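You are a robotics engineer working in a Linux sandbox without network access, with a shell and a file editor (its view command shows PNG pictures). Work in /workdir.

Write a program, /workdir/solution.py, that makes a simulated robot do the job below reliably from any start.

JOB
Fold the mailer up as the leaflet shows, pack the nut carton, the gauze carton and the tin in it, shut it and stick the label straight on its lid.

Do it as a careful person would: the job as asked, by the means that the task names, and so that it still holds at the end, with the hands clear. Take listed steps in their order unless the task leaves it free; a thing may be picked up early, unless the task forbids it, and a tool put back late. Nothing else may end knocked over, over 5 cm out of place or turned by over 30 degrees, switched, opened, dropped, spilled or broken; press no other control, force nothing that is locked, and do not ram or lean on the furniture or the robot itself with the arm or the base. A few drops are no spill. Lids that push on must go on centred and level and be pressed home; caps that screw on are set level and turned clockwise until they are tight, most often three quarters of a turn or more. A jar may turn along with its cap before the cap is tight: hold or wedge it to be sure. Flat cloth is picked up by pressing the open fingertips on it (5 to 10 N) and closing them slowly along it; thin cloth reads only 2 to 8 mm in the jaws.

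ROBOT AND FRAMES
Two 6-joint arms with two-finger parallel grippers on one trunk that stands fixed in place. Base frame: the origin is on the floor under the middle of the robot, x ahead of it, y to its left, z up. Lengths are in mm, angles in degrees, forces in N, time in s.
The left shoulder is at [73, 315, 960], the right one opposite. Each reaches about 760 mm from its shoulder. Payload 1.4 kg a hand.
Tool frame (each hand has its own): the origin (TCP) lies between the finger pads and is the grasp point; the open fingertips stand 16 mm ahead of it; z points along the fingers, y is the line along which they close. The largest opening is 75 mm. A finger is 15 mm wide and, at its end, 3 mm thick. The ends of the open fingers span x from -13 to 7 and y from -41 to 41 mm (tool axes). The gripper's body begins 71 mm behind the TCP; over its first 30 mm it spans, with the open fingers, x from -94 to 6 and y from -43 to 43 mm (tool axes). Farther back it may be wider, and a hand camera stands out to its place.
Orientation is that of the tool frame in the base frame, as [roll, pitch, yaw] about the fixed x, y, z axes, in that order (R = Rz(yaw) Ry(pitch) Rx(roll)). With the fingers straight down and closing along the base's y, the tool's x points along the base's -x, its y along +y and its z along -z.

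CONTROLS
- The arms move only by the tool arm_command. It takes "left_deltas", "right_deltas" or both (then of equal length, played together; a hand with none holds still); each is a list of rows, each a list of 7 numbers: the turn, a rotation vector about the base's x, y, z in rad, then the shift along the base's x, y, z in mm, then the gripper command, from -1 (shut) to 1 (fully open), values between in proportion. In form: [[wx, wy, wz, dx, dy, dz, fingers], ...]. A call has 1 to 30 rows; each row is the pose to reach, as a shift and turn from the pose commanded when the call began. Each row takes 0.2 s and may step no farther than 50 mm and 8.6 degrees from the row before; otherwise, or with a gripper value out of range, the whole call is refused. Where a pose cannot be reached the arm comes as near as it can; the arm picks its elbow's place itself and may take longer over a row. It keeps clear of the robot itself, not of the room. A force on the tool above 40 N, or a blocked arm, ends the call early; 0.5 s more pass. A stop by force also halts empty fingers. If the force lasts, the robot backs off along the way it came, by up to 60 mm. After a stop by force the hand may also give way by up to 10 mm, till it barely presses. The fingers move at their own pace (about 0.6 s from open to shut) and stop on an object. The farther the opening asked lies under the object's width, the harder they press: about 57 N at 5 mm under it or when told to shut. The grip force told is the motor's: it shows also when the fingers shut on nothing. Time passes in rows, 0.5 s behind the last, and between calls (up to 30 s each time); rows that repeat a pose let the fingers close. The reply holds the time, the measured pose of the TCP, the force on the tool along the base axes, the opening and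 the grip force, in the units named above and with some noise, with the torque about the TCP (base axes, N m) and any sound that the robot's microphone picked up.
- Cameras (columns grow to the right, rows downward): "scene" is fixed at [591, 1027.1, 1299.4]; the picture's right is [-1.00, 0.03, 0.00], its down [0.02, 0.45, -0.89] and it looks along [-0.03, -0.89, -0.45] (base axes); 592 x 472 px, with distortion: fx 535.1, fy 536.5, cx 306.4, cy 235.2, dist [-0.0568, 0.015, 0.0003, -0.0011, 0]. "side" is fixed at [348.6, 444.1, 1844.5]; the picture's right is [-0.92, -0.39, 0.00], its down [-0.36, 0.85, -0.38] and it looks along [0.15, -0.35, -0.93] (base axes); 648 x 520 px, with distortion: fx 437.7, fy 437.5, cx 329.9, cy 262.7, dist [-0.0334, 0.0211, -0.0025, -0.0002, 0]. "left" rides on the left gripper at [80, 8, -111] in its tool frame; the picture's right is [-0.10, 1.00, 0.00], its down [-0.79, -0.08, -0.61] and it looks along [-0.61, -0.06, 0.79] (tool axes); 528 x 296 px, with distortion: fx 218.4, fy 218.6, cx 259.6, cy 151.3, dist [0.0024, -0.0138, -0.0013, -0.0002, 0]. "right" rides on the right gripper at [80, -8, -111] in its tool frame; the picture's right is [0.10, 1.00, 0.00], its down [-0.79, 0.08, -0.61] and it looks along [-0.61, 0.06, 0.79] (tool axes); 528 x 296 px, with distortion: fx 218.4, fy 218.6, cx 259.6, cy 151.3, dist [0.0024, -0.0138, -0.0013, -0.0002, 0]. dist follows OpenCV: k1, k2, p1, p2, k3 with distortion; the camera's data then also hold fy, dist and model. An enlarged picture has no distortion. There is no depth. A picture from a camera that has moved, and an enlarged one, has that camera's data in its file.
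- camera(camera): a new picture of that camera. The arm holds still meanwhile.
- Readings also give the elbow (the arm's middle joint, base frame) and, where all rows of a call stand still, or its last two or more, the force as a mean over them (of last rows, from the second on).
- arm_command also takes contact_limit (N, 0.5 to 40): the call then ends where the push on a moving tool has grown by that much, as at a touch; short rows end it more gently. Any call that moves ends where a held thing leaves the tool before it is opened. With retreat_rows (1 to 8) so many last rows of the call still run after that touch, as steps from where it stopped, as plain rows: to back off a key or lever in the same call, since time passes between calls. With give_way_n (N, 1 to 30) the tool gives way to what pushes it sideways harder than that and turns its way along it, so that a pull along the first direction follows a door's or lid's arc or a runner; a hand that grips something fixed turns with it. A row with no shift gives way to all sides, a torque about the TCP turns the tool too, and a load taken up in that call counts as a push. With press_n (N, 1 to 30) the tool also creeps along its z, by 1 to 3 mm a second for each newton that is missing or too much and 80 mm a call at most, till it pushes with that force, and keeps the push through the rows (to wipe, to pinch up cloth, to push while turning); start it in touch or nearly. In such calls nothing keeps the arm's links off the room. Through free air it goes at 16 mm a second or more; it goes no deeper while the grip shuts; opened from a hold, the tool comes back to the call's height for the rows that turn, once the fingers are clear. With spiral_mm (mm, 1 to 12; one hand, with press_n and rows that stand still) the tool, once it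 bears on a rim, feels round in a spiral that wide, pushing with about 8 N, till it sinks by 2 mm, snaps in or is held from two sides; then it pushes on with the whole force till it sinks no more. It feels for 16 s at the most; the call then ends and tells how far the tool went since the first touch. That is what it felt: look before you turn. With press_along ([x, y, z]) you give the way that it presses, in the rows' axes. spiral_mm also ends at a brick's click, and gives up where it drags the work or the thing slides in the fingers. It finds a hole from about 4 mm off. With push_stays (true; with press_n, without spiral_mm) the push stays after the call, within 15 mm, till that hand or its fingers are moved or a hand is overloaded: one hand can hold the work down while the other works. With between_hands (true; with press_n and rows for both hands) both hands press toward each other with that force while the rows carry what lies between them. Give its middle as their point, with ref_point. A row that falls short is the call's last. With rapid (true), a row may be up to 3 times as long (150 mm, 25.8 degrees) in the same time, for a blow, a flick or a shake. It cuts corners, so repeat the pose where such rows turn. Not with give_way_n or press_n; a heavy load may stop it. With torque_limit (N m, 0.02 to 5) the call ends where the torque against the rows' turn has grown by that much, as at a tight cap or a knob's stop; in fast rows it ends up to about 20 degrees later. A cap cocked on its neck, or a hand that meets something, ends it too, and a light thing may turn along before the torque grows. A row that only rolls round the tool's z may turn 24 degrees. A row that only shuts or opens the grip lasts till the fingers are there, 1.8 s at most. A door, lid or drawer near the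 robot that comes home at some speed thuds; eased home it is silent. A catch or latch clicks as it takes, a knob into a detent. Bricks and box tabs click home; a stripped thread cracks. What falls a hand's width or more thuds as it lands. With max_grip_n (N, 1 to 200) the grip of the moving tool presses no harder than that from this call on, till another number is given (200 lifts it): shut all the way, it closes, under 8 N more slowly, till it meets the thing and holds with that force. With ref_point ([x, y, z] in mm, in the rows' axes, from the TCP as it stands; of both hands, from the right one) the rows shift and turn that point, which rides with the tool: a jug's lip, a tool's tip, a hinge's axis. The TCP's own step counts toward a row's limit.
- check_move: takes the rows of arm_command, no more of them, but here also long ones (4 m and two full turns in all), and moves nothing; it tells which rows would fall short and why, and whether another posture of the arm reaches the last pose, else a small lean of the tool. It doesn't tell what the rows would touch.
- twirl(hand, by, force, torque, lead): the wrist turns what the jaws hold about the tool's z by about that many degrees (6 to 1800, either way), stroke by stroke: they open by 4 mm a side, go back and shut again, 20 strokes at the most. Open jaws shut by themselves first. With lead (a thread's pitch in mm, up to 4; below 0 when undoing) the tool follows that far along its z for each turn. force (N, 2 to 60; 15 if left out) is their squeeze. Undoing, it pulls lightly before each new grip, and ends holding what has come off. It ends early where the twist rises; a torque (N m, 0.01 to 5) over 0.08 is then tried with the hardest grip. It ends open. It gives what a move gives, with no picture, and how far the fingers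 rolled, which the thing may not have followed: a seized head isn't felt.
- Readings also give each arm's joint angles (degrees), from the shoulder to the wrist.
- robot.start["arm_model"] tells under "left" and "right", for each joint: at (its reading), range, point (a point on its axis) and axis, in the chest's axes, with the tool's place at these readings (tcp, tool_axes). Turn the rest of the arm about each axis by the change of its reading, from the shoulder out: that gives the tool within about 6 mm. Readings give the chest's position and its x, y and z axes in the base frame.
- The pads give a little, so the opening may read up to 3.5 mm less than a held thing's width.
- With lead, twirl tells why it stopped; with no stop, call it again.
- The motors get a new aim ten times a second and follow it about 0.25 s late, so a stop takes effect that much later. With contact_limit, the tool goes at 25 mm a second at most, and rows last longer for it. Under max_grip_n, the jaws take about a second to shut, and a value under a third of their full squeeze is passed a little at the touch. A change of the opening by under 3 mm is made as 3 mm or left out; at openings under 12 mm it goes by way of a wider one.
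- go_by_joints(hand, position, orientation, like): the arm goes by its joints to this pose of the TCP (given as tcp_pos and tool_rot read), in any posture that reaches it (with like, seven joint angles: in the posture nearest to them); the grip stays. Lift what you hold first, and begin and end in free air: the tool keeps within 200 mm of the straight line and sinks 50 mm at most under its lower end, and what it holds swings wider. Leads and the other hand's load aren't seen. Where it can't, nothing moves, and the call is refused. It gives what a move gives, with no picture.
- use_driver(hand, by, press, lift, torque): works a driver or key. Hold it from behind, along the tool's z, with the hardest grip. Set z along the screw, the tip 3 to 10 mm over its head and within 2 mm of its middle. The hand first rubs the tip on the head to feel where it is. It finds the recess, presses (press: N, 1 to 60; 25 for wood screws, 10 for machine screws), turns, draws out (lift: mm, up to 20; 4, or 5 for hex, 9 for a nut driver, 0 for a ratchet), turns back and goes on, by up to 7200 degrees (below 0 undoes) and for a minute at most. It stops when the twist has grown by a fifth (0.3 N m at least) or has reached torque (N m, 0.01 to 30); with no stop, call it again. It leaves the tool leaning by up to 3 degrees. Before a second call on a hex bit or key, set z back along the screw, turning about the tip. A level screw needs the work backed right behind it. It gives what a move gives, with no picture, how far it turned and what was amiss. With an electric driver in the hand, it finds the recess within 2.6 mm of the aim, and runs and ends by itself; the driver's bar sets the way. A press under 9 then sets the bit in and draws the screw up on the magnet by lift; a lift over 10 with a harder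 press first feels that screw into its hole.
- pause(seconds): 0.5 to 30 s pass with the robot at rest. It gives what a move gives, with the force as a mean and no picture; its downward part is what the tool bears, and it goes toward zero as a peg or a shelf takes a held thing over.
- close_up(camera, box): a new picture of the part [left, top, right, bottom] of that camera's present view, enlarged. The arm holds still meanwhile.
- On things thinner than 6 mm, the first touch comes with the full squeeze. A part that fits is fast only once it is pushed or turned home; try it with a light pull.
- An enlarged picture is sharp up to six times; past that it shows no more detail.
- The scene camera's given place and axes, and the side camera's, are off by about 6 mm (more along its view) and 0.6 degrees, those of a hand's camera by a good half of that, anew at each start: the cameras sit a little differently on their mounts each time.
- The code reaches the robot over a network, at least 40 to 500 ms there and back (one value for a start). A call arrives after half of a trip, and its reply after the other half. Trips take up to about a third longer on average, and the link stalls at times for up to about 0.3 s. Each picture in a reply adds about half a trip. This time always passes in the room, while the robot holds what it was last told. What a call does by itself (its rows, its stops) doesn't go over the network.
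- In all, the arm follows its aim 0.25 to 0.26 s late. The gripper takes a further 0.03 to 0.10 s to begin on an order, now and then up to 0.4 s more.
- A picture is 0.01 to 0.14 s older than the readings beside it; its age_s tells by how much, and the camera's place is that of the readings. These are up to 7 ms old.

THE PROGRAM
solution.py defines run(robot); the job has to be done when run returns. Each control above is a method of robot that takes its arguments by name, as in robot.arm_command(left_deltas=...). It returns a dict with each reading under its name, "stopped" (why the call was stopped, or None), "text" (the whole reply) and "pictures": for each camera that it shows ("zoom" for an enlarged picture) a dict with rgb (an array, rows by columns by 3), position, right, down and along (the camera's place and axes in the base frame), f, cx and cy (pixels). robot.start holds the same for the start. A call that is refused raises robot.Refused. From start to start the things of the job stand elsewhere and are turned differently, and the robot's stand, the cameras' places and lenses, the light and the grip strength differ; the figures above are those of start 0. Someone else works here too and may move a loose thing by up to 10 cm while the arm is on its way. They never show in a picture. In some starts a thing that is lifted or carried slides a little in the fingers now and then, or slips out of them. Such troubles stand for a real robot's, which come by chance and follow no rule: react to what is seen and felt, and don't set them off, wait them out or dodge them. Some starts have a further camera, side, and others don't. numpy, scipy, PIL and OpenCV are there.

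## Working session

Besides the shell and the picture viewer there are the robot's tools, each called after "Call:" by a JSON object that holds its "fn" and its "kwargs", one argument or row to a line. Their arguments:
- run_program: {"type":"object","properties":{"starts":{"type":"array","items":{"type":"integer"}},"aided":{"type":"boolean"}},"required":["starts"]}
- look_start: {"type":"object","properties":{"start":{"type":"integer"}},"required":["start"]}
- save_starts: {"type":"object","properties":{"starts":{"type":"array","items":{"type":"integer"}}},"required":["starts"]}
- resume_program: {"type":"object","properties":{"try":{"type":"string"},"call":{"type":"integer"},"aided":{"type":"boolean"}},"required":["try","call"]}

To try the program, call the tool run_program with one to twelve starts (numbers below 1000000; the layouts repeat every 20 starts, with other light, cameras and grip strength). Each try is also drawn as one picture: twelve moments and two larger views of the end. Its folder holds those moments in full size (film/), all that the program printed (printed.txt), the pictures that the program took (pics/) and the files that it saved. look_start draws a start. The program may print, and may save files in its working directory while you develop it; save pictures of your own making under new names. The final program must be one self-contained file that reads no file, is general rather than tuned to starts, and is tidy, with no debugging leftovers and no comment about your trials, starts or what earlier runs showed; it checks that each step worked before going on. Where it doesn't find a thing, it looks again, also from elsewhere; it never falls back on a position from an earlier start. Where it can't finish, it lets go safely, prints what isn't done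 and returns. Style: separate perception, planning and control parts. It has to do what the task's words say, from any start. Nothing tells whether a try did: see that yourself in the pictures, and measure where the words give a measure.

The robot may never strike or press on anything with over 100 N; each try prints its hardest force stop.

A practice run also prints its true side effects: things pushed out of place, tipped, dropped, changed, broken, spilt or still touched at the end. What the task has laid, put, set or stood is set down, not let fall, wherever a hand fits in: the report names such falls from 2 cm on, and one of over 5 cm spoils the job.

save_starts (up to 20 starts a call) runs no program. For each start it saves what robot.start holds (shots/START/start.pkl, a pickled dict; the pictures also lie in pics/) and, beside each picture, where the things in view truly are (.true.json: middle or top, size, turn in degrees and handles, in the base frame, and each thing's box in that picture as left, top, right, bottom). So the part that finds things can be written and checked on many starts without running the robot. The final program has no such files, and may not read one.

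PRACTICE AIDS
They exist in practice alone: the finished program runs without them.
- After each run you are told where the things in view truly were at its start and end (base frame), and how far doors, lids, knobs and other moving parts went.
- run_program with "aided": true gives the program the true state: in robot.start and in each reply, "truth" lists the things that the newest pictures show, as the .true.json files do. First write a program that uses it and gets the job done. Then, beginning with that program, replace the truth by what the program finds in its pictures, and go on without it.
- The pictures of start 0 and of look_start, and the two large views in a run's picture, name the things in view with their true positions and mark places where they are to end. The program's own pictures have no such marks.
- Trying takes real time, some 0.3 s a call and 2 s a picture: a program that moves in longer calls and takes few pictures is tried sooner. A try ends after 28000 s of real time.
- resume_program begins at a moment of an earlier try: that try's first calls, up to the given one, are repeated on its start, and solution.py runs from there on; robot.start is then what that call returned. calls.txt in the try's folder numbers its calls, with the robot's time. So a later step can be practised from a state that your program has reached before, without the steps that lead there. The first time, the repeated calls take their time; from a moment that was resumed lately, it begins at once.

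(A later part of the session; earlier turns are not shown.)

```bash
cd /workdir && sed -n 590,684p src/plan.py; for s in 35 31; do echo $s; sed -n '/shut_lid/,$p' runs/086_start$s/log.txt | grep -v '^lid\|moved' | cut -c1-200 | awk '/FAILED/{n++} n<2' | head -32; done
```

```text
                (.5, .5, .01))

    def path(R, spot):
        p, part = apply(world.ground, (*spot, CARD)), foremost(R, -UP)
        above = p + max(0, apply(rocked, (*spot, 0))[2] - TABLE) * UP
        goals = [Goal(placed(R, above - 30 * R[:, 2], part), 0), Goal(placed(R, above + 6 * UP, part), 0),
                 Goal(placed(R, p - UP, part), 0, folds=states[0])]
        return goals + [Goal(placed(R, p, part), 0, -force * UP, folds) for folds in states]
    return [(cost + more + max(0, R[:, 0] @ inward), R, spot) for cost, R in turns for more, *spot in spots], path


BERTHS = {'gauze carton': ((23, 24), (27, 29), -11), 'tin': ((25, -22), (29, -17), 5), 'nut carton': ((-28, 3), (-32, 3), -6)}


def packing(world, name, pose):
    """The fingers take an item, which stands in this pose, by its sides, set it down in the mailer and slide it into
    its berth. BERTHS has these two spots, and how far ahead of its middle the item is held."""
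    width, floor, (*spots, ahead) = ITEMS[name][0], world.ground @ frame(p=CARD * UP), BERTHS[name]

    def path(lean, more, turn):
        take = pose @ frame(rot(UP, turn)) @ reaching_in(lean + more, 0, ahead)
        put, end = (floor @ reaching_in(lean, x, y + ahead) for x, y in spots)
        goals = [(take, up, width + 22) for up in (45, 20, 0)] + [(take, 50, width)]
        goals += [(put, up, width) for up in (90, 24, 1)] + [(end, 0, width + 6)]
        return [Goal(frame(p=up * UP) @ P, gap, snug=6) for P, up, gap in goals]
    lean = np.interp(np.mean(spots, 0)[1] + ahead, (-18, -3, 5, 17), (26, 34, 38, 40))
    turns = range(0, 360, 30) if name == 'tin' else (0, 180)
    return [(abs(off) / 4 + abs(more) / 3, lean + off, more, turn)
            for off, more, turn in product((-2, 0, 2), (-12, -6, 0, 7, 14), turns)], path


def reaching_in(lean, x, y):
    """The pose, over a floor, of fingers that close along its x and lean towards its front."""
    R = aim(rot((1, 0, 0), lean) @ -UP, (0, -1, 0))
    return placed(R, vec(x, y, 3.5), foremost(R, -UP))


def pressing(world, hand, x, y, z, gap, force, lean, states=({},)):
    """The fingertips, lined up across the mailer and leaning to the hand's side, bear on a spot from above."""
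    G = world.ground
    p = apply(G, (x, y, z))

    def path(R):
        part = foremost(R, -UP, gap)
        goals = [Goal(placed(R, p + up * UP, part), gap) for up in (30, 5)]
        return goals + [Goal(placed(R, p, part), gap, -force * UP, folds) for folds in states]
    down = G[:3, :3] @ (SIDE[hand] * np.tan(np.radians(lean)), 0, -1)
    return fan(facing(down, G[:3, 0]), range(-10, 11, 5), range(-30, 31, 10), weights=(9, 1, 0)), path


def closing(world, hand, spot, angles, force):
    """The shut fingertips stay on one spot of the lid and push it through these angles."""
    G = world.ground[:3, :3]

    def stage(i, R):
        folds = dict(lid=angles[i])
        F = world.panels(**folds)['lid']
        pose = placed(R, apply(F, (*spot, 0)), foremost(R, F[:3, 2]))
        local = apply(inverse(F) @ pose, FINGER_POINTS)
        sunk = local[off_outline('lid', local) <= 0, 2].max(initial=0)
        if sunk > (8 if angles[i] < 40 else 1):
            return []
        goal = Goal(frame(p=-sunk * F[:3, 2]) @ pose, 0, force * F[:3, 2] * (angles[i] > angles[max(0, i - 1)]), folds, ('lid', 'tuck'))
        off = [Goal(frame(p=-14 * F[:3, 2]) @ goal.pose @ frame(p=-back * UP), 0, folds=folds) for back in (0, 30)]
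        return off[::-1] * (i == 0) + [goal] + off * (i == len(angles) - 1)
    turns = fan(facing(G @ (0.4 * SIDE[hand], 0.2, -1), G[:, 0]), range(-32, 33, 8), range(-24, 25, 8), range(-75, 76, 15), (.3, .1, .05))
    return turns, [partial(stage, i) for i in range(len(angles))]


def flap_folds(y, z):
    """The folds of lid and tuck flap that bring the flap's edge to this place over the upright mailer."""
    lid, flap = 103.8, 63.4
    chord = vec(54.1 - y, z - 72.6)
    tuck = np.arccos(np.clip((chord @ chord - lid ** 2 - flap ** 2) / (2 * lid * flap), -1, 1))
    lean = np.arctan2(*chord) - np.arctan2(flap * np.sin(tuck), lid + flap * np.cos(tuck))
    return dict(back=90, lid=np.degrees(lean), tuck=np.degrees(tuck))


def tucking(world, hand):
    """The backs of the shut fingers push the tuck flap's edge towards the lid's hinge, so that the lid rises, until it
    is over the inside; there they dip behind the front wall, like a shoehorn."""
    G = world.ground
    _, y0, z0 = apply(inverse(G) @ world.panels()['tuck'], (0, 292.4, CARD / 2))
    track = [(y0, z0)] * 3 + list(np.linspace((y0, z0), (-48, 100), 5)[1:]) + [(-33, 99), (-33, 81)]
    offs = [(-20, 50), (-12, 0)] + [(0, 0)] * (len(track) - 2)

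    def path(R):
        goals = [Goal(placed(R, apply(G, (20 * SIDE[hand], y + dy, z + dz)), FINGER_BACK), 0,
                      min(2.0, (y - y0) / 5) * G[:3, 1], flap_folds(y, z), ('tuck',), snug=3)
                 for (y, z), (dy, dz) in zip(track, offs)]
        goals[-1].pose = about(apply(goals[-1].pose, TIP), G[:3, 0], 6) @ goals[-1].pose
        return goals
    leant = aim(G[:3, :3] @ rot((1, 0, 0), 35) @ -UP, -G[:3, 1])
    return fan(leant, range(-20, 21, 10), (-4, 0, 4), weights=(1, 20, 0))[::2], path

35
== shut_lid 2648s cpu 87s
   near 0.47/249
grip 2.1 l[24.8 59.5 200.9] e[0.1 0.5 -0.7] F[-3. -4. -1.] M[-6. 9. 1.] 1 0 tR=81 lid=-1
look36 fit 0.56 3s [381.  18. -86.] lid=11 tuck=50 | [-1.  2.] 0
peak l[15.2 -34.6 86. ] e[-0.3 -3. 1.4] F[0. 0. 3.] M[-7. 8. 1.] 1 0
look37 fit 0.52 5s [381.  18. -86.] lid=50 | [0. 2.] 0 ERR wR=84/89
dipped l[21.2 -39.2 59.5] e[0.6 -3.1 -1.9] F[-1. -2. 3.] M[-7. 9. 1.] 1 0 tuck=125 lid=44 B=88
pressed r[49.6 17.1 112. ] e[5.1 -27.2 -24.8] F[2. 6. 11.] M[-6. 15. 1.] 2 0 lid=50
down r[58.6 -17. 75.8] e[-3.6 3.9 0.6] F[1. 4. 2.] M[-3. 3. 1.] -7 0 lid=86 tuck=93 B=91
look38 fit 0.61 4s [376.  14. -95.] lid=86 tuck=87 wL=85 | [-0.  2.] 0 ERR wR=82/89 ERR wL=85/89
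   near 0.56/173
look39 fit 0.60 4s [376.  14. -95.] | [-0.  2.] 0 ERR wR=80/89 ERR wL=83/89
== stick_label 2922s cpu 106s
   located label [-5.9 -6.2  0. ] -1
  why right z [-0.3  0.8 -0.4] x [-0.9 -0.3  0.2] [joint,self,room,arms] [-5.  1.  1.  1.] at [0 4 4 4] of 5 q [ 57.1   4.9 154.5 -37.  124.6 120.1]
     gap 0 {}
  why right z [-0.3  0.8 -0.5] x [-0.9 -0.3  0.2] [joint,self,room,arms] [-6.  4.  4.  4.] at [0 4 4 4] of 5 q [ 56.5   3.6 153.4 -32.8 123.2 121.5]
     gap 0 {}
   FAILED no clear pose for the right hand
look40 fit 0.59 1s [376.  14. -95.] wR=76 | [-0.  2.] 0 ERR wR=76/89 ERR wL=80/89
  why right z [-0.3  0.8 -0.4] x [-0.9 -0.3  0.2] [joint,self,room,arms] [-5.  1.  1.  1.] at [0 4 4 4] of 5 q [ 57.1   4.9 154.5 -37.  124.6 120.1]
     gap 0 {}
  why right z [-0.3  0.8 -0.5] x [-0.9 -0.3  0.2] [joint,self,room,arms] [-6.  4.  4.  4.] at [0 4 4 4] of 5 q [ 56.5   3.6 153.4 -32.8 123.2 121.5]
     gap 0 {}
31
== shut_lid 2842s cpu 101s
   near 0.43/249
grip 2.2 l[13.3 60. 200. ] e[-0. 0.3 -0.1] F[-4. -5. -1.] M[-4. 16. 2.] 2 0 tuck=-3 lid=-1
look42 fit 0.57 3s [383.  10. -87.] B=92 lid=9 tuck=50 | [ 5. -2.] -1
peak l[14.9 -35.9 87.7] e[0.1 -3.4 -2.2] F[-1. 1. 5.] M[-5. 14. 1.] 1 0
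look43 fit 0.51 6s [381.  11. -87.] lid=49 wL=94 | [ 3. -1.] 0
dipped l[21.4 -38.8 59.8] e[0.4 -3.4 -2.2] F[-0. -1. 2.] M[-4. 16. 1.] 1 0 tuck=124 lid=43 B=88
pressed r[50.4 13.4 113.6] e[4.5 -23.2 -25.4] F[2. 6. 8.] M[-4. 21. 1.] 3 0 lid=50
down r[58.6 -9.7 70.4] e[-3.6 -2.5 6.5] F[1. 2. 3.] M[-1. -26. 1.] -30 0 tuck=121 B=90 lid=30 wR=87
look44 fit 0.53 13s [ 385.    5. -122.] lid=35 tuck=73 wL=90 | [ 4. -2.] 0 ERR tL=82/92
   near 0.49/146
dipped l[20.1 -37.9 58.7] e[-0.1 -2.6 -1.8] F[-0. -1. 2.] M[-13. 9. 1.] 1 0 wR=89 tuck=126 lid=45
pressed r[47.9 5.3 104. ] e[6.9 -14.3 -16.4] F[3. 6. 11.] M[-17. 16. 1.] 2 0 tuck=121 F=84 lid=62
down r[55.4 -14.4 82.9] e[-0.3 1.8 -6. ] F[0. 0. 7.] M[-13. 8. 1.] -2 0 lid=79 tuck=99 F=89
look45 fit 0.59 5s [ 384.    6. -125.] lid=78 tuck=95 | [ 5. -1.] 0 ERR tL=82/92
   near 0.61/84
look46 fit 0.58 5s [ 383.    9. -125.] lid=85 | [1. 0.] 0 ERR wR=85/89 ERR tL=82/92
   near 0.52/80
look47 fit 0.59 4s [ 383.    9. -125.] tuck=86 wL=82 wR=81 | [2. 0.] 0 ERR wR=81/89 ERR tuck=86/95 ERR tL=82/92
   near 0.54/80
look48 fit 0.59 4s [ 383.    9. -125.] wR=76 | [2. 0.] 0 ERR wR=76/89 ERR tuck=86/95 ERR tL=82/92
EXC Failed('the lid does not stay shut') shut_lid:2555 until:2330
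```

```bash
cd /workdir
./lg.sh 086_start29 raise_long | head -14; cat runs/086_start27/log.txt | cut -c1-200;  python3 - <<'E'
import cv2,glob,numpy as np
fs=sorted(glob.glob('/workdir/runs/086_start27/pics/*left.png'))[:5]
f2=sorted(glob.glob('/workdir/runs/086_start29/pics/*.png'));print([f.split('/')[-1] for f in f2[-32:]])
from lib import sheet
sheet([cv2.imread(f)[...,::-1] for f in fs[1:]],cols=2)
E
grep -n "camera" runs/086_start31/calls.txt | sed -n 24,40p | tr '\n' ';'; grep -c . runs/086_start31/calls.txt; ls runs/086_start31/*.pkl
```

```text
== raise_long_walls 221s cpu 22s
pry l[-39.4 -22.3 73.6] e[4.6 -8.4 7.2] F[-6. -10. 2.] M[-1. 7. 26.] -3 27 F=8 B=27 oR=3
look3 fit 0.63 3s [393. -14. -91.] tilt=9 B=9 | [-1.  0.] -1
   ! stopped in row 29 (left hand): the held thing left the tool
grip 2.6 l[-40.5 -23.4 136.6] e[1.3 3.2 4.4] F[1. 3. -3.] M[-1. 22. 47.] -2 57 F=6 B=57 oR=1
look4 fit -0.20 80s [393. -14. -91.] tilt=25 F=56 B=25 | [ -54. -141.] -42 ERR F=56/37
look5 fit -0.35 141s [393. -14. -91.] tilt=25 F=56 B=25 | [  2. -85.] -74 ERR F=56/36
EXC Failed('the mailer cannot be made out') raise_long_walls:2478 until:2345 look:1957
== survey 0s cpu 1s
EXC Failed('the gauze carton is not to be seen') survey:2671 survey:2376 map_table:2387 search:2410
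['049_right.png', '053_right.png', '055_right.png', '058_right.png', '062_zoom.png', '063_right.png', '069_left.png', '071_right.png', '079_zoom.png', '080_zoom.png', '081_zoom.png', '082_zoom.png', '086_left.png', '088_right.png', '096_zoom.png', '097_zoom.png', '098_zoom.png', '099_zoom.png', '104_right.png', '126_zoom.png', '127_zoom.png', '128_zoom.png', '129_zoom.png', '133_right.png', '157_zoom.png', '158_zoom.png', '159_zoom.png', '160_zoom.png', '165_zoom.png', '166_zoom.png', '167_zoom.png', '168_zoom.png']
51:51 102.5 s camera;55:55 120.1 s camera;57:57 123.9 s camera;69:69 151.0 s camera;71:71 153.8 s camera;83:83 180.9 s camera;85:85 183.8 s camera;98:98 213.0 s camera;120:120 280.3 s camera;135:135 314.0 s camera;159:159 408.6 s camera;179:179 471.7 s camera;205:205 562.5 s camera;236:236 643.8 s camera;285:285 764.9 s camera;325:325 854.2 s camera;386:386 1022.5 s camera;838
runs/086_start31/ck_build_left_side_554.1.pkl
runs/086_start31/ck_build_right_side_847.3.pkl
runs/086_start31/ck_centre_blank_112.1.pkl
runs/086_start31/ck_fold_wings_1641.5.pkl
runs/086_start31/ck_pack_items_1100.7.pkl
runs/086_start31/ck_raise_long_walls_201.8.pkl
runs/086_start31/ck_shut_lid_1794.4.pkl
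runs/086_start31/views.pkl
```

View /tmp/m.jpg

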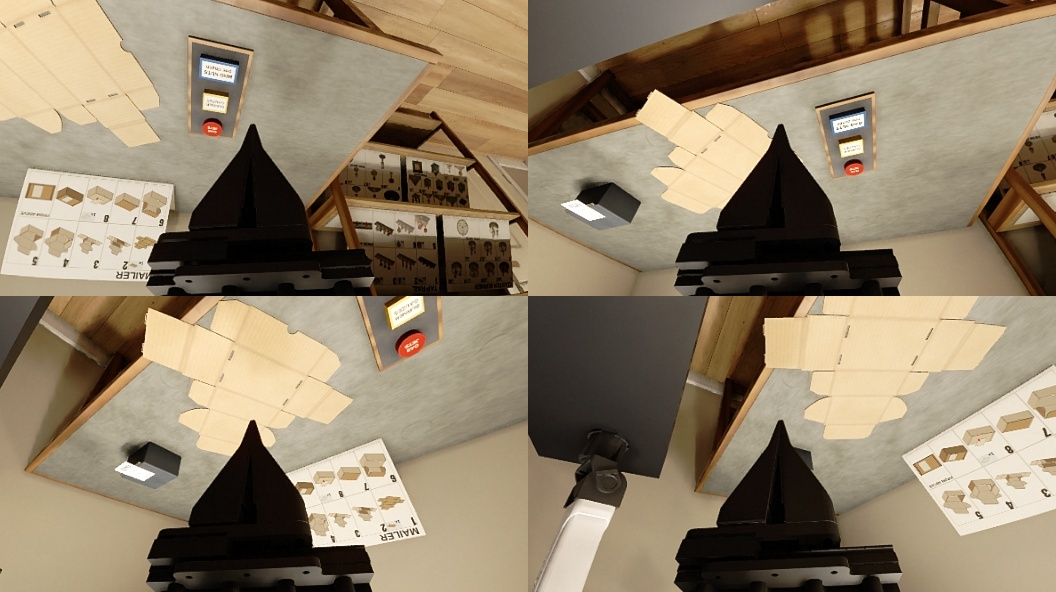

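```bash
cd /workdir && cat > /tmp/g27.py <<'E'
from lib import *
import glob,json
def raw(run,fs):
    vs=[]
    for f in fs:
        j=json.load(open(f[:-3]+'json'));j['rgb']=cv2.imread(f)[...,::-1].copy();vs.append(View(j))
    pal=find_palette(vs)
    for v in vs: v.develop(*pal)
    return vs,pal
E
grep -n "class View" -A62 src/geo.py src/model.py src/world.py | cut -d- -f3- | cut -c1-150; cat runs/086_start27/pics/0*left.json | head -c 500
```

```text
src/model.py:102:class View:
    """A picture with its camera; pose takes camera axes (right, down, along) to the base frame."""

    def __init__(self, picture, camera=None, postures=None):
        self.rgb, self.camera, self.postures = picture['rgb'], camera, postures
        u, _, vt = np.linalg.svd(np.column_stack([picture['right'], picture['down'], picture['along']]))
        self.pose = self.given = frame(u @ vt, picture['position'])
        if camera in BASE:
            self.mount = MOUNTS[camera]
        self.f = vec(picture['f'], picture.get('fy', picture['f']))
        self.centre = vec(picture['cx'], picture['cy'])
        self.dist = np.array(picture.get('dist', np.zeros(5)), float)
        self.size = vec(self.rgb.shape[1], self.rgb.shape[0])
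        self.mask = np.zeros(self.rgb.shape[:2], np.uint8)

    def develop(self, mat, card_tint):
        """Work out the colours relative to the mat's, their slopes, and how much each pixel is tinted like card."""
        self.colour = (cv2.GaussianBlur(self.rgb.astype(np.float32), (0, 0), 0.7) / mat).astype(np.float32)
        red = self.colour[..., 0] + 0.3
        level = cv2.GaussianBlur(cv2.dilate(red, np.ones((9, 9))), (0, 0), 2)
        tint = cv2.GaussianBlur(tint_of(self.colour), (0, 0), 0.7) / np.float32(card_tint)
        self.slope_x, self.slope_y = (np.dstack([cv2.Sobel(red, -1, *d, scale=1 / 8) / level,
                                                 cv2.Sobel(tint, -1, *d, scale=0.3 / 8)]) for d in ((1, 0), (0, 1)))
        self.card = np.clip((tint - 0.4) / 0.3, 0, 1)

    def project(self, points, pose=None):
        c = apply(inverse(self.pose if pose is None else pose), points)
        n = np.clip(c[..., :2] / np.maximum(c[..., 2:], 5.0), -20, 20)
        x, y = n[..., 0], n[..., 1]
        r2 = np.minimum(x * x + y * y, 2.2)
        k1, k2, p1, p2 = self.dist[:4]
        xs, ys = np.clip(x, -1.5, 1.5), np.clip(y, -1.5, 1.5)
        bent = np.stack([2 * p1 * xs * ys + p2 * (r2 + 2 * xs * xs), p1 * (r2 + 2 * ys * ys) + 2 * p2 * xs * ys], -1)
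        return (n * (1 + k1 * r2 + k2 * r2 * r2)[..., None] + bent) * self.f + self.centre

    def rays(self, pixels):
        K = np.array([[self.f[0], 0, self.centre[0]], [0, self.f[1], self.centre[1]], [0, 0, 1]])
        n = cv2.undistortPoints(np.asarray(pixels, float).reshape(-1, 1, 2), K, self.dist)[:, 0]
        return np.column_stack([n, np.ones(len(n))]) @ self.pose[:3, :3].T

    def on_level(self, pixels, z):
        d = self.rays(pixels)
        return self.pose[:3, 3] + d * ((z - self.pose[2, 3]) / np.minimum(d[:, 2], -1e-3))[:, None]

    def inside(self, pixels, border=2):
        return ((pixels >= border) & (pixels <= self.size - 1 - border)).all(-1)

    def sees(self, points):
        """The pixels of these points, and whether they are in the picture and not behind the robot."""
        pixels = self.project(points)
        ahead = (points - self.pose[:3, 3]) @ self.pose[:3, 2] > 25
        return pixels, ahead & self.inside(pixels) & (sample(self.mask, pixels) == 0)


def tint_of(colour):
    return np.log((colour[..., 0] + 0.3) / (colour[..., 2] + 0.3))


def sample(image, pixels):
    p = np.asarray(pixels, np.float32)
    if not p.size:
        return np.zeros(p.shape[:-1] + image.shape[2:])
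    flat = p.reshape(-1, p.shape[-2] if p.ndim > 2 else 1, 2)
{"position": [131.5, 523.0, 1099.0], "right": [0.0881, 0.9961, -0.0025], "down": [0.7897, -0.0683, 0.6097], "along": [0.6072, -0.0557, -0.7926], "f": 218.4, "cx": 259.6, "cy": 151.3, "fy": 218.6, "dist": [0.0024, -0.0138, -0.0013, -0.0002, 0], "model": "radial", "age_s": 0.094}{"position": [203.3, 365.3, 1158.0], "right": [-0.2793, 0.9599, 0.0261], "down": [0.6298, 0.1626, 0.7595], "along": [0.7248, 0.2286, -0.65], "f": 218.4, "cx": 259.6, "cy": 151.3, "fy": 218.6, "dist": [0.0024, -0.0138, -0.0
```

```bash
cd /workdir && (cat /tmp/g27.py; cat <<'E'
fs=sorted(glob.glob('runs/086_start27/pics/*left.png'));vs,pal=raw('',fs[1:5]+fs[-4:]);print(pal)
T=pickle.load(open('truths.pkl','rb'))[7]['gauze carton'];ims=[]
for v in vs:
    p=find_thing([v],'gauze carton',flat_frame(480,0,-90,750),570,-1);a=DevJob.merit
    q=find_thing([v],'gauze carton',flat_frame(*T['centre'][:2],-90,750),40,-1)
    px=v.project(apply(q,[(24,0,17),(-24,0,17),(0,19.5,17),(0,-19.5,17),(0,0,17)]))
    print(p[:2,3],a,q[:2,3],DevJob.merit,sample(v.rgb,px).round().astype(int).tolist())
    c=px[-1].astype(int)
    if v.inside(px,22).all(): ims.append(cv2.resize(v.rgb[c[1]-22:c[1]+22,c[0]-22:c[0]+22],(264,264),interpolation=cv2.INTER_NEAREST))
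sheet(ims,cols=4,size=(264,264))
E
) | python3 -
```

```text
(array([178., 170., 147.]), np.float64(0.12123814307109027))
[511.  363.5] 0.18 [511.  363.5] 0.18 [[242, 228, 181], [230, 213, 163], [206, 189, 140], [241, 227, 181], [236, 226, 208]]
[493.5 357.5] 0.24 [493.5 357.5] 0.24 [[245, 231, 169], [252, 240, 188], [207, 192, 143], [255, 247, 199], [252, 243, 224]]
[484.  348.5] 0.36 [484.  348.5] 0.36 [[255, 240, 165], [223, 207, 152], [217, 201, 142], [255, 238, 169], [255, 249, 233]]
[ 210. -127.] 0.07 [433.5 428.5] 0.0 [[168, 160, 137], [168, 160, 137], [168, 160, 137], [168, 160, 137], [168, 160, 137]]
[516.1 370.2] 0.4 [516. 370.] 0.4 [[254, 248, 200], [255, 254, 197], [210, 199, 148], [255, 255, 226], [252, 248, 232]]
[502.  358.5] 0.19 [502.  358.5] 0.19 [[224, 206, 150], [252, 241, 198], [211, 194, 144], [250, 240, 199], [243, 235, 216]]
[490. 349.] 0.37 [490. 349.] 0.37 [[243, 221, 152], [227, 211, 157], [228, 211, 153], [246, 227, 160], [247, 238, 224]]
[ 236.  -115.5] 0.08 [433.5 428.5] 0.0 [[168, 162, 141], [168, 162, 141], [168, 162, 141], [168, 162, 141], [168, 162, 141]]
```

View /tmp/m.jpg

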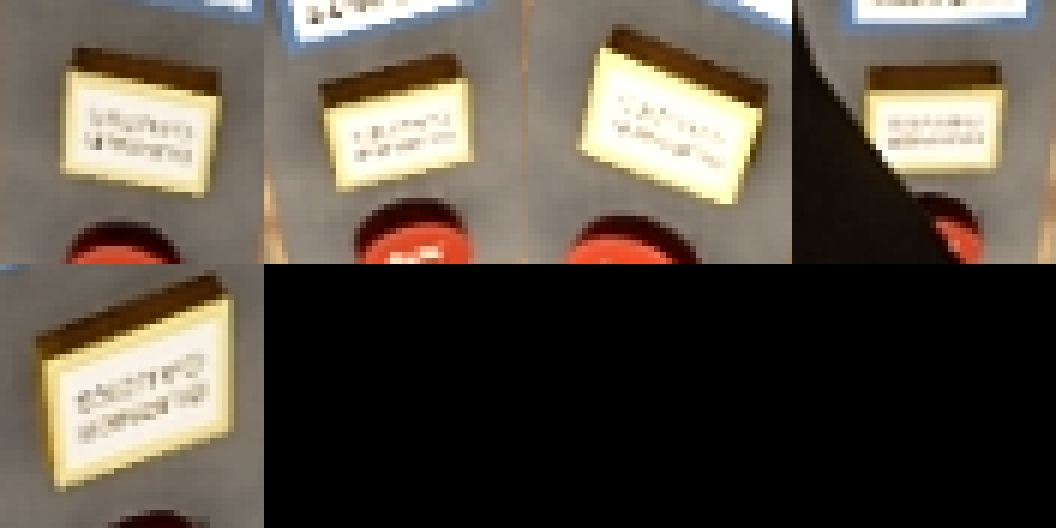

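```bash
cd /workdir && grep -A3 "left the tool" runs/086_start29/log.txt | cut -c1-160; sed -n 104,128p runs/086_start29/calls.txt | tr '\n' ';'; grep -h -B2 -A1 "left the tool" runs/086*/log.txt | cut -c1-120; python3 - <<'E'
import cv2,glob
from lib import sheet
sheet([cv2.imread(f'/workdir/runs/086_start29/pics/{n}_zoom.png')[...,::-1] for n in (126,127,128,129)]+[cv2.imread(f)[...,::-1] for f in sorted(glob.glob('/workdir/runs/086_start31/pics/*right.png')) if 135<int(f.split('/')[-1][:3])<190][:2]],cols=3)
E
```

```text
   ! stopped in row 29 (left hand): the held thing left the tool
grip 2.6 l[-40.5 -23.4 136.6] e[1.3 3.2 4.4] F[1. 3. -3.] M[-1. 22. 47.] -2 57 F=6 B=57 oR=1
front l[-40.8 -31.5 50.9] e[-0.4 -6. -2.5] F[-3. -5. 4.] M[3. 0. 3.] -4 1 F=105 B=24
look4 fit -0.20 80s [393. -14. -91.] tilt=25 F=56 B=25 | [ -54. -141.] -42 ERR F=56/37
104 252.1 s arm_command;105 257.4 s arm_command;106 257.7 s camera;107 259.7 s arm_command;108 261.0 s arm_command;109 262.2 s arm_command;110 265.9 s arm_command;111 271.2 s arm_command;112 273.2 s arm_command;113 280.2 s arm_command;114 287.9 s arm_command;115 289.9 s arm_command;116 296.8 s pause;117 301.0 s arm_command;118 305.9 s arm_command;119 312.8 s arm_command;120 315.3 s arm_command;121 326.1 s pause;122 330.2 s arm_command;123 332.2 s arm_command;124 338.6 s arm_command;125 341.6 s arm_command;126 342.0 s close_up;127 342.5 s close_up;128 343.0 s close_up;pinch 9.3 r[84.5 11.4 29. ] e[0.3 -1.1 2. ] F[-0. -0. -6.] M[1. -3. 2.] -0 0 iR=110 tR=70
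   ! heard: click, click
   ! stopped in row 8 (right hand): the held thing left the tool
palm 2 r[84.6 11.8 25.3] e[0.2 -1.5 -11.9] F[3. -3. 14.] M[1. -3. 1.] -0 0 iR=100 tR=80
--
look21 fit 0.61 0s [383.  36. -91.] | [0. 0.] 1
roll r[75.5 10. 25.8] e[9.3 0.3 -1.8] F[1. -3. 2.] M[6. -1. 1.] -0 0 iR=54 oR=90 tR=98
   ! stopped in row 12 (right hand): the held thing left the tool
pinch 8.4 r[85.3 10.4 28.8] e[-0.5 -0.1 2.2] F[0. -0. -7.] M[6. -1. 2.] -0 1 iR=111 beR=90 tR=70 feR=90
--
look22 fit 0.56 3s [384.  36. -90.] beR=97 oR=90 tR=78 iR=101 | [0. 1.] 0
roll r[85.3 10.2 22.7] e[-0.5 0.1 1.3] F[3. -2. 1.] M[6. -2. 2.] -1 0 iR=109
   ! stopped in row 11 (right hand): the held thing left the tool
pinch 12.5 r[84. 15.4 35.7] e[0.8 -5.1 -4.7] F[1. -1. -2.] M[5. -1. 2.] -1 0
--
look3 fit 0.63 3s [393. -14. -91.] tilt=9 B=9 | [-1.  0.] -1
   near 0.57/301
   ! stopped in row 29 (left hand): the held thing left the tool
grip 2.6 l[-40.5 -23.4 136.6] e[1.3 3.2 4.4] F[1. 3. -3.] M[-1. 22. 47.] -2 57 F=6 B=57 oR=1
--
look20 fit 0.61 0s [382.  53. -90.] | [-1. -2.] 0
roll r[74.3 9.3 25.4] e[10.5 1. -1.4] F[1. -4. 2.] M[5. -1. 2.] -1 0 iR=55 oR=89 beR=90 tR=98 feR=90
   ! stopped in row 13 (right hand): the held thing left the tool
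pinch 9.2 r[85.2 9.8 27.5] e[-0.4 0.5 3.5] F[1. -0. -7.] M[5. -1. 2.] -1 1 iR=110 tR=70
--
look15 fit 0.60 0s [374. -47. -90.] B=90 | [-0. -0.] 0
roll l[-75.4 9. 25.6] e[-9.4 1.3 -1.6] F[-1. -4. 2.] M[-5. 18. 2.] 1 0 iL=57 oL=89 beL=89 tL=97 B=90 F=86
   ! stopped in row 12 (left hand): the held thing left the tool
pinch 9.2 l[-85.4 10. 29.3] e[0.6 0.3 1.7] F[1. 1. -6.] M[-5. 18. 3.] 1 1 iL=110 tL=70
--
look22 fit 0.61 1s [370. -44. -89.] | [0. 0.] 0
roll r[78.9 7.7 22.5] e[5.9 2.6 1.5] F[1. -4. 2.] M[-4. 18. 2.] 2 0 iR=61 oR=89 beR=89 feR=89 tR=98
   ! stopped in row 11 (right hand): the held thing left the tool
   ! stopped in row 2 (right hand): the held thing left the tool
   ! stopped in row 2 (right hand): the held thing left the tool
pinch 8.5 r[85.5 18.6 40.1] e[-0.7 -8.3 -9.1] F[-0. -1. -4.] M[-3. 18. 2.] 2 0 iR=101 tR=79 lid=2
--
   near 0.59/204
grip 51.1 l[21.1 10.2 93.5] e[1.9 2.8 3. ] F[-3. -3. 1.] M[-4. 16. 1.] 1 0
   ! stopped in row 8 (left hand): the held thing left the tool
   moved gauze carton [424.0, 5.0, 751.0] [436.0, -2.0, 751.0] 95.0 95.0
--
look14 fit 0.59 1s [374.  -8. -93.] B=89 | [-0. -2.] 1
roll l[-75.3 10.1 24.8] e[-9.5 0.2 -0.8] F[1. -3. 2.] M[5. -2. 2.] -2 0 iL=56 oL=89 tL=98 feL=90 B=89 F=88
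   ! stopped in row 13 (left hand): the held thing left the tool
pinch 9.2 l[-85.4 10.8 29.7] e[0.6 -0.5 1.3] F[-1. -0. -6.] M[4. -3. 4.] -2 2 iL=110 tL=70 B=90
--
pinch 9.2 r[83.6 10.4 28.9] e[1.2 -0.2 2.1] F[-0. 0. -6.] M[6. -2. 2.] -1 0 iR=110 tR=70 lid=3
   ! heard: click, click
   ! stopped in row 8 (right hand): the held thing left the tool
palm 2 r[84.1 12. 20.4] e[0.7 -1.7 -6.9] F[2. -1. 14.] M[6. -2. 1.] -1 0 iR=100 tR=80
--
look14 fit 0.59 0s [374.  18. -90.] B=88 | [-1.  2.] 1
roll l[-76.6 9.5 23.5] e[-8.2 0.8 0.5] F[-0. -4. 2.] M[-8. 9. 2.] 1 0 iL=59 oL=89 beL=89 tL=98 feL=90 B=88 F=86
   ! stopped in row 11 (left hand): the held thing left the tool
pinch 9.7 l[-84.5 16.9 38.4] e[-0.3 -6.6 -7.4] F[-1. -0. -2.] M[-8. 8. 5.] 1 3 iL=110 tL=69 B=91
--
look21 fit 0.61 0s [383. 133. -91.] | [1. 1.] 1
roll r[74.4 7.2 27.4] e[10.4 3.1 -3.4] F[3. -3. 2.] M[-9. 7. 1.] 1 0 iR=53 tR=98 feR=90
   ! stopped in row 14 (right hand): the held thing left the tool
pinch 8.6 r[85.3 12.8 38.4] e[-0.5 -2.5 -7.4] F[2. -1. -4.] M[-9. 6. 2.] 1 0 iR=108 tR=73 beR=90 lid=5
--
look12 fit 0.62 1s [373.  55. -97.] B=89 beL=101 | [-1. -1.] 0
roll l[-77. 9.7 23.4] e[-7.8 0.6 0.6] F[-0. -3. 2.] M[3. 6. 2.] -1 0 iL=57 oL=89 beL=90 tL=98 feL=90 B=89 F=88
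   ! stopped in row 12 (left hand): the held thing left the tool
pinch 9.0 l[-86.4 10.3 29.3] e[1.6 -0. 1.7] F[-1. -0. -6.] M[2. 5. 4.] -1 3 iL=110 tL=70 B=91
--
look19 fit 0.62 1s [386. 186. -91.] | [-2. -2.] 0
roll r[72.6 7.7 29.6] e[12.2 2.6 -5.6] F[4. -4. 2.] M[3. 7. 2.] -0 0 iR=52 tR=98 beR=90
   ! stopped in row 12 (right hand): the held thing left the tool
pinch 9.7 r[82.3 14.9 42.2] e[2.5 -4.6 -11.2] F[-0. 0. -3.] M[2. 8. 2.] -0 0 tR=69 iR=109 oR=90
--
   seen [1. 0. 0.] 0.84
grip 41.8 l[-342.4 74.5 11.3] e[-0.5 0.1 2.2] F[0. -0. 2.] M[5. 5. 1.] -1 0
   ! stopped in row 6 (left hand): the held thing left the tool
   near 0.54/224  File "<stdin>", line 3
    sheet([cv2.imread(f'/workdir/runs/086_start29/pics/{n}_zoom.png')[...,::-1] for n in (126,127,128,129)]+[cv2.imread(f)[...,::-1] for f in sorted(glob.glob('/workdir/runs/086_start31/pics/*right.png')) if 135<int(f.split('/')[-1][:3])<190][:2]],cols=3)
                                                                                                                                                                                                                                                      ^
SyntaxError: closing parenthesis ']' does not match opening parenthesis '('
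```

View /tmp/m.jpg

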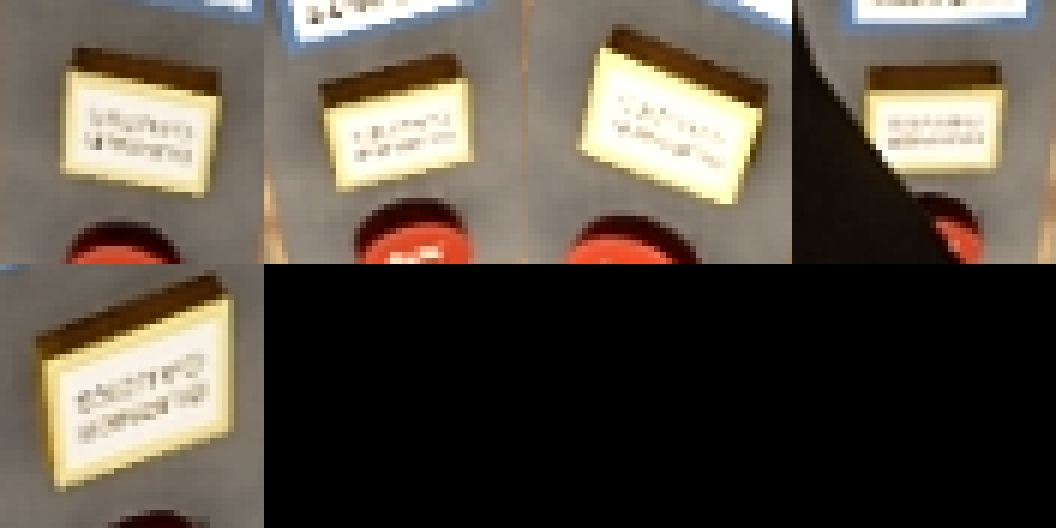

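```bash
cd /workdir && python3 - <<'E'
from lib import *
import glob
D=load('runs/086_start29/views.pkl')
for d in D[-2:]: print(d['tag'],[(v['camera'],v['post']['left'][2]) for v in d['views']])
a=[f'runs/086_start29/pics/{n}_zoom.png' for n in (126,127,128,129)]
b=[f for f in sorted(glob.glob('runs/086_start31/pics/*right.png')) if 110<int(f.split('/')[-1][:3])<140];print(b)
sheet([cv2.imread(f)[...,::-1] for f in a+b[:2]],cols=3,size=(400,280))
E
```

```text
look4 [('left', 2.0), ('right', 2.0), ('scene', 2.0), ('side', 2.0)]
look5 [('left', 2.0), ('right', 2.0), ('scene', 2.0), ('side', 2.0), ('left', 2.0), ('right', 2.0), ('scene', 2.0), ('side', 2.0)]
['runs/086_start31/pics/122_right.png']
```

View /tmp/m.jpg

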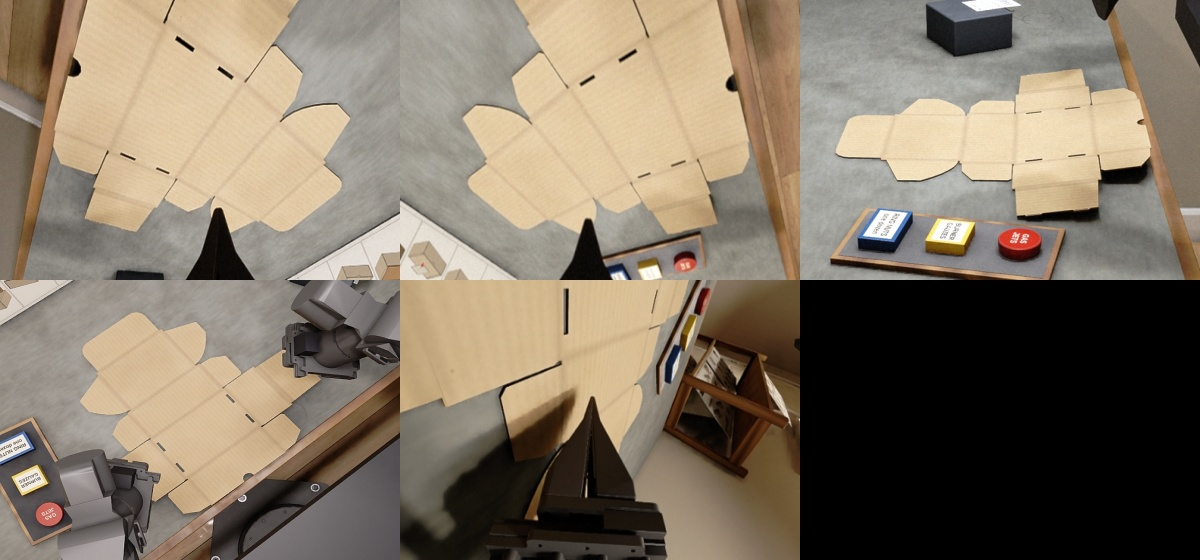

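```bash
cd /workdir && cat > tools/ck.py <<'E'
import lib;from lib import *
import glob
Planner.choose=lib._choose
def ck(run,name):
    d=pickle.load(open(glob.glob(f'runs/{run}/ck_{name}_*.pkl')[0],'rb'));w=World();w.__dict__.update(d['world']);MOUNTS.update(d['mounts']);p=Planner(w)
    for n,v in d['extra']['solids'].items(): p.avoid(n,v)
    return w,p,d['extra']['job']
def cost(p,hand,stroke,arms=np.zeros((0,3))):
    try: return p.choose(hand,*stroke,arms)[0]
    except Failed: return np.inf
def ch(c): return '#' if c==np.inf else str(min(9,int(c)))
E
cat > /tmp/a.py <<'E'
import sys
for s in sys.argv[1:]:
  w,p,j=ck('086_start'+s,'shut_lid')
  for y,yaw in (17,-88),(17,-96),(17,-80),(-30,-88),(60,-88):
    o=[]
    for x in range(375,436,10):
        w.may_have_slid(1,1,flat_frame(x,y,yaw));w.expect('lid',0);w.expect('tuck',0)
        a=cost(p,'left',grasping(w,'left','tuck',[dict(lid=a,tuck=t) for a,t in FLAP_STATES]))
        w.expect('lid',50);w.expect('tuck',48)
        o.append(ch(a)+ch(cost(p,'left',tucking(w,'left'))))
    print(s,y,yaw,*o,flush=True)
E
cat tools/ck.py /tmp/a.py > /tmp/b.py; cp /tmp/b.py b.py; (python3 b.py 24 33 > /tmp/o1 & python3 b.py 39 35 > /tmp/o2; wait); paste /tmp/o1 /tmp/o2
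```

```text
24 17 -88 4# 43 40 40 40 40 #0	39 17 -88 5# 53 40 50 #0 #0 #0
24 17 -96 ## #4 #0 #0 #0 #0 #0	39 17 -96 ## #4 #0 #0 #0 #0 #0
24 17 -80 1# 11 10 10 10 10 10	39 17 -80 1# 11 10 10 10 10 10
24 -30 -88 1# 13 10 10 10 20 20	39 -30 -88 1# 13 10 20 10 30 30
24 60 -88 ## #3 #0 #0 #0 #0 #0	39 60 -88 ## #3 #0 #0 #0 #0 #0
33 17 -88 ## #3 #0 #0 #0 #0 #0	35 17 -88 3# 33 30 30 40 30 50
33 17 -96 ## #4 #0 #0 #0 #0 #0	35 17 -96 ## #3 #0 #0 #0 #0 #0
33 17 -80 3# 31 20 20 20 20 20	35 17 -80 1# 11 10 10 10 10 10
33 -30 -88 2# 23 20 10 20 20 40	35 -30 -88 1# 13 10 10 10 20 10
33 60 -88 ## #3 #0 #0 #0 #0 #0	35 60 -88 ## #3 #0 #0 #0 #0 #0
```

```bash
cd /workdir && python3 - <<'E'
exec(open('/tmp/sub.py').read())
put('plan','peeling','''
def peeling(world, label):
    """The fingers, sloping down to it, pinch the label's overhanging end by its faces and lift it off the feeder, in
    a grip in which they can also lay it."""
    def path(swing, slope, side, laid):
        R = rot((-1, 0, 0), slope) @ rot(UP, swing) @ facing((0, 1, 0), side * UP)
        track = (-70, 0, 22), (-LABEL_HOLD, 0, 22), (-LABEL_HOLD - 2, 90, 0)
        goals = [Goal(label @ placed(R, vec(0, y, z)), gap) for y, z, gap in track]
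        return goals + laying(world, flush_grip(label, goals[1].pose))[1](laid)
    return [(abs(swing - 20) / 15 + abs(slope - 30) / 4 + cost, swing, slope, side, laid)
            for swing, slope, side in product(range(-10, 51, 5), (26, 30, 34), (1, -1)) for cost, laid in LAYING_SLOPES[::2]], path
''')
sub('plan',"    return [(abs(slope - 32) / 4, slope) for slope in range(28, 47, 2)], path","    return LAYING_SLOPES, path")
sub('plan',"vec(15, 2, 72), 31.0, 6.0\n","vec(15, 2, 72), 31.0, 6.0\nLAYING_SLOPES = [(abs(slope - 32) / 4, slope) for slope in range(28, 47, 2)]\n")
sub('job',"peeling(label))","peeling(self.world, label))")
sub('job',"        rig.move({hand: work[2:]}, speed=4)\n\n    def check_label","        rig.move({hand: work[2:3]}, speed=4)\n\n    def check_label")
E
./mk.sh </dev/null; cat > /tmp/a.py <<'E'
import sys
for s in sys.argv[1:]:
  w,p,j=ck('086_start'+s,'fold_wings')
  for yaw in -90,-82,-74:
    o=[]
    for y in -25,10,45:
        w.may_have_slid(1,1,flat_frame(405,y,yaw));c=[]
        for k in 'lid','tuck','wingL','wingR': w.expect(k,0)
        for h,k in ('right','wingR'),('left','wingL'):
            try: g=p.choose(OTHER[h],*grasping(w,OTHER[h],'front',[{}]))[1][-1];c+=[cost(p,h,turning(w,k,150),p.arm_cloud(OTHER[h],g.pose,0))]
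            except Failed: c+=[np.inf]
            w.expect(k,88)
        try: a,g=p.choose('right',*pressing(w,'right',81,20,74,0,11,35,[dict(lid=a) for a in (0,45,88)]));A=p.arm_cloud('right',g[2].pose,0,g[2].push)
        except Failed: a,A=np.inf,np.zeros((0,3))
        c+=[a,cost(p,'left',grasping(w,'left','tuck',[dict(lid=a,tuck=t) for a,t in FLAP_STATES]),A)]
        w.expect('lid',11);w.expect('tuck',48);c+=[cost(p,'left',closing(w,'left',(15,216),[11,28,40,55,70,80,64,50],1.5),A)]
        w.expect('lid',50);c+=[cost(p,'left',tucking(w,'left'),A)]
        w.expect('lid',90);w.expect('tuck',90);c+=[cost(p,'right',peeling(w,j['found']['label']))]
        o.append(''.join(map(ch,c)))
    print(s,yaw,*o,flush=True)
E
cat tools/ck.py /tmp/a.py > b.py; export OMP_NUM_THREADS=1; (python3 b.py 24 33 30 32 > /tmp/o1 & python3 b.py 39 35 31 25 > /tmp/o2; wait); echo wR wL steady flap bend tuck label; paste /tmp/o1 /tmp/o2
```

```text
wR wL steady flap bend tuck label
24 -90 0001000 0002000 0005001	39 -90 0002000 0002000 000#000
24 -82 0001000 0000000 0001000	39 -82 0000000 0001000 0001000
24 -74 0000000 0000000 0000000	39 -74 0000000 0000000 0001000
33 -90 0001000 0002000 000#000	35 -90 0001000 0002000 000#001
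33 -82 0000000 0001000 0001000	35 -82 0000000 0001000 0001000
33 -74 0000000 0000000 0000000	35 -74 0000000 0000000 0000000
30 -90 0002000 0002000 000#000	31 -90 000200# 000200# 000#00#
30 -82 0000000 0001000 0001000	31 -82 000000# 000100# 000100#
30 -74 0000000 0000000 0001000	31 -74 000000# 000000# 000100#
32 -90 0001000 0002000 0005000	25 -90 0001000 0004000 000#001
32 -82 0000000 0000000 0001000	25 -82 0000000 0000000 0001000
32 -74 0000000 0000000 0000000	25 -74 0000000 0000000 0000000
```

```bash
cd /workdir && cat > /tmp/a.py <<'E'
import sys
TT=pickle.load(open('truths.pkl','rb'))
W=[ck('086_start'+s,'fold_wings') for s in ('24','31','33')]
for n in range(20):
  t=TT[n]['label'];L=flat_frame(*t['centre'][:2],t['yaw'],LABEL_LEVEL);o=[]
  for w,p,j in W:
    p.solids.clear();p.things.clear();p.avoid('feeder',apply(L,FEEDER))
    w.may_have_slid(1,1,flat_frame(405,10,-78));[w.expect(k,90) for k in ('lid','tuck','wingL','wingR')]
    op,path=peeling(w,L)
    o.append(ch(cost(p,'right',(op,path)))+' '+''.join(ch(cost(p,'right',([(0,*q[1:]) for q in op if q[1]==sw and q[4]==32],lambda *a:path(*a)[:3]))) for sw in range(-10,51,10)))
  print(n,t['centre'][:2],t['yaw'],*o,sep=' | ')
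print('lay',[''.join(ch(cost(p,'right',([(0,*q[1:]) for q in op if q[1]==sw and q[3]==sd],lambda *a:path(*a)[3:]))) for sw in range(-10,51,10)) for sd in (1,-1)])
E
cat tools/ck.py /tmp/a.py > b.py; python3 b.py
```

```text
0 | [517.0, -347.0] | -104.0 | 0 0000000 | 0 0000000 | 0 0000000
1 | [484.0, -322.0] | -72.0 | 0 000000# | 0 0000000 | 0 000000#
2 | [459.0, -263.0] | -83.0 | 0 0000000 | 0 0000000 | 0 0000000
3 | [356.0, -349.0] | -82.0 | 9 #####91 | 9 #####91 | 8 #####91
4 | [474.0, -348.0] | -73.0 | 0 000000# | 0 000000# | 0 000000#
5 | [441.0, -374.0] | -102.0 | 0 0#00000 | 0 0000000 | 0 0#00000
6 | [483.0, -370.0] | -104.0 | 0 0000000 | 0 0000000 | 0 0000000
7 | [470.0, -345.0] | -87.0 | 0 0000000 | 0 0000000 | 0 0000000
8 | [523.0, -256.0] | -121.0 | 0 0000000 | 0 0000000 | 0 0000000
9 | [480.0, -454.0] | -62.0 | 0 0000### | 0 0000### | 0 0000###
10 | [483.0, -355.0] | -129.0 | 0 0000002 | 0 000000# | 0 0000002
11 | [358.0, -480.0] | -117.0 | # ####### | # ####### | # #######
12 | [538.0, -447.0] | -94.0 | 0 0000000 | 0 0000000 | 0 0000000
13 | [426.0, -348.0] | -91.0 | 0 ##00000 | 0 ##00000 | 0 ##00000
14 | [443.0, -372.0] | -105.0 | 0 0000000 | 0 0000000 | 0 0000000
15 | [460.0, -288.0] | -68.0 | 0 0000001 | 0 0000000 | 0 0000001
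16 | [506.0, -354.0] | -57.0 | 0 00000## | 0 00000## | 0 00000##
17 | [451.0, -392.0] | -128.0 | 0 0000023 | 0 00000#4 | 0 0000023
18 | [432.0, -306.0] | -127.0 | 0 00000## | 0 00000## | 0 00000##
19 | [437.0, -221.0] | -116.0 | 0 #3000## | 0 #3000## | 0 #2000##
lay ['#000009', '0000000']
```

```bash
cd /workdir && python3 - <<'E'
exec(open('/tmp/sub.py').read())
put('plan','peeling','''
def peeling(world, label):
    """The fingers, sloping down to it, pinch the label's overhanging end by its faces and lift it off the feeder, in
    a grip in which they can also lay it."""
    def path(swing, slope, side, laid):
        R = rot((-1, 0, 0), slope) @ rot(UP, swing) @ facing((0, 1, 0), side * UP)
        pinch = label @ placed(R, vec(np.interp(swing, (-80, -25, 25, 80), (-18, 0, 0, 18)), -LABEL_HOLD, 0))
        before = frame(p=label[:3, :3] @ rot(UP, swing) @ (0, -36, 0)) @ pinch
        goals = [Goal(before, 22), Goal(pinch, 22), Goal(frame(p=90 * UP) @ pinch, 0)]
        return goals + laying(world, flush_grip(label, pinch))[1](laid)
    return [(abs(swing - 20) / 15 + abs(slope - 30) / 4 + cost, swing, slope, side, laid)
            for swing, slope, side in product(range(-80, 81, 5), (26, 30, 34, 38, 42), (1, -1)) for cost, laid in LAYING_SLOPES[::2]], path
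''')
E
./mk.sh </dev/null; cat > /tmp/a.py <<'E'
TT=pickle.load(open('truths.pkl','rb'))
w,p,j=ck('086_start31','fold_wings');sws=range(-80,81,10)
for n in 3,11:
    t=TT[n]['label'];L=flat_frame(*t['centre'][:2],t['yaw'],LABEL_LEVEL)
    if n==11: L=j['found']['label'];print(L[:3,3])
    p.solids.clear();p.things.clear();p.avoid('feeder',apply(L,FEEDER))
    w.may_have_slid(1,1,flat_frame(405,10,-78));[w.expect(k,90) for k in ('lid','tuck','wingL','wingR')]
    op,path=peeling(w,L);print(n,cost(p,'right',(op,path)))
    for sl in 20,30,40,50,60:
        print(sl,*[''.join(ch(cost(p,'right',([(0,sw,sl,sd,32)],lambda *a:path(*a)[:3]))) for sw in sws) for sd in (1,-1)],' lay',*[''.join(ch(cost(p,'right',([(0,sw,sl,sd,sl)],lambda *a:path(*a)[3:]))) for sw in sws) for sd in (1,-1)])
E
cat tools/ck.py /tmp/a.py > b.py; python3 b.py; grep -n "FEEDER =\|LADEN_BOARD =\|^ITEMS\|LABEL_LEVEL" src/*.py | head -5
```

```text
3 2.5824233926707785
20 ################# #################  lay ########0######## #####35#973######
30 ############60### ##1##############  lay ########000017### #####000000000028
40 ########000000### ##1##############  lay #########0000399# #####000000000004
50 ########000000### ##14#0###########  lay #########0000199# ####6000000000001
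60 ####0000000001### ##6100000########  lay #########0000199# #####000000000001
[ 330.6 -480.9  815. ]
11 3.8420055417641175
20 ################# ##11#############  lay ########0######## #####35#973######
30 ################# ##0000###########  lay ########000017### #####000000000028
40 ################# ##10000##########  lay #########0000399# #####000000000004
50 #####1########### ##100000#########  lay #########0000199# ####6000000000001
60 #####001######### ##410000000######  lay #########0000199# #####000000000001
src/dev.py:84:        t=s.rig.truth[n];return flat_frame(*(t['centre'][:2]+s.off),t['yaw']+90*(n=='nut carton'),LABEL_LEVEL if n=='label' else TABLE+BOARD)
src/job.py:506:        level = LABEL_LEVEL if name == 'label' else TABLE + BOARD * on_board
src/model.py:71:LABEL_LEVEL = TABLE + 75
src/model.py:72:ITEMS = {'gauze carton': (52, 44), 'tin': (48, 48), 'nut carton': (42, 72)}
src/model.py:79:FEEDER, LADEN_BOARD = block(-60, 60, -20, 100, -75, 0), block(-60, 60, -120, 120, 0, BOARD + ITEM_HEIGHT)
```

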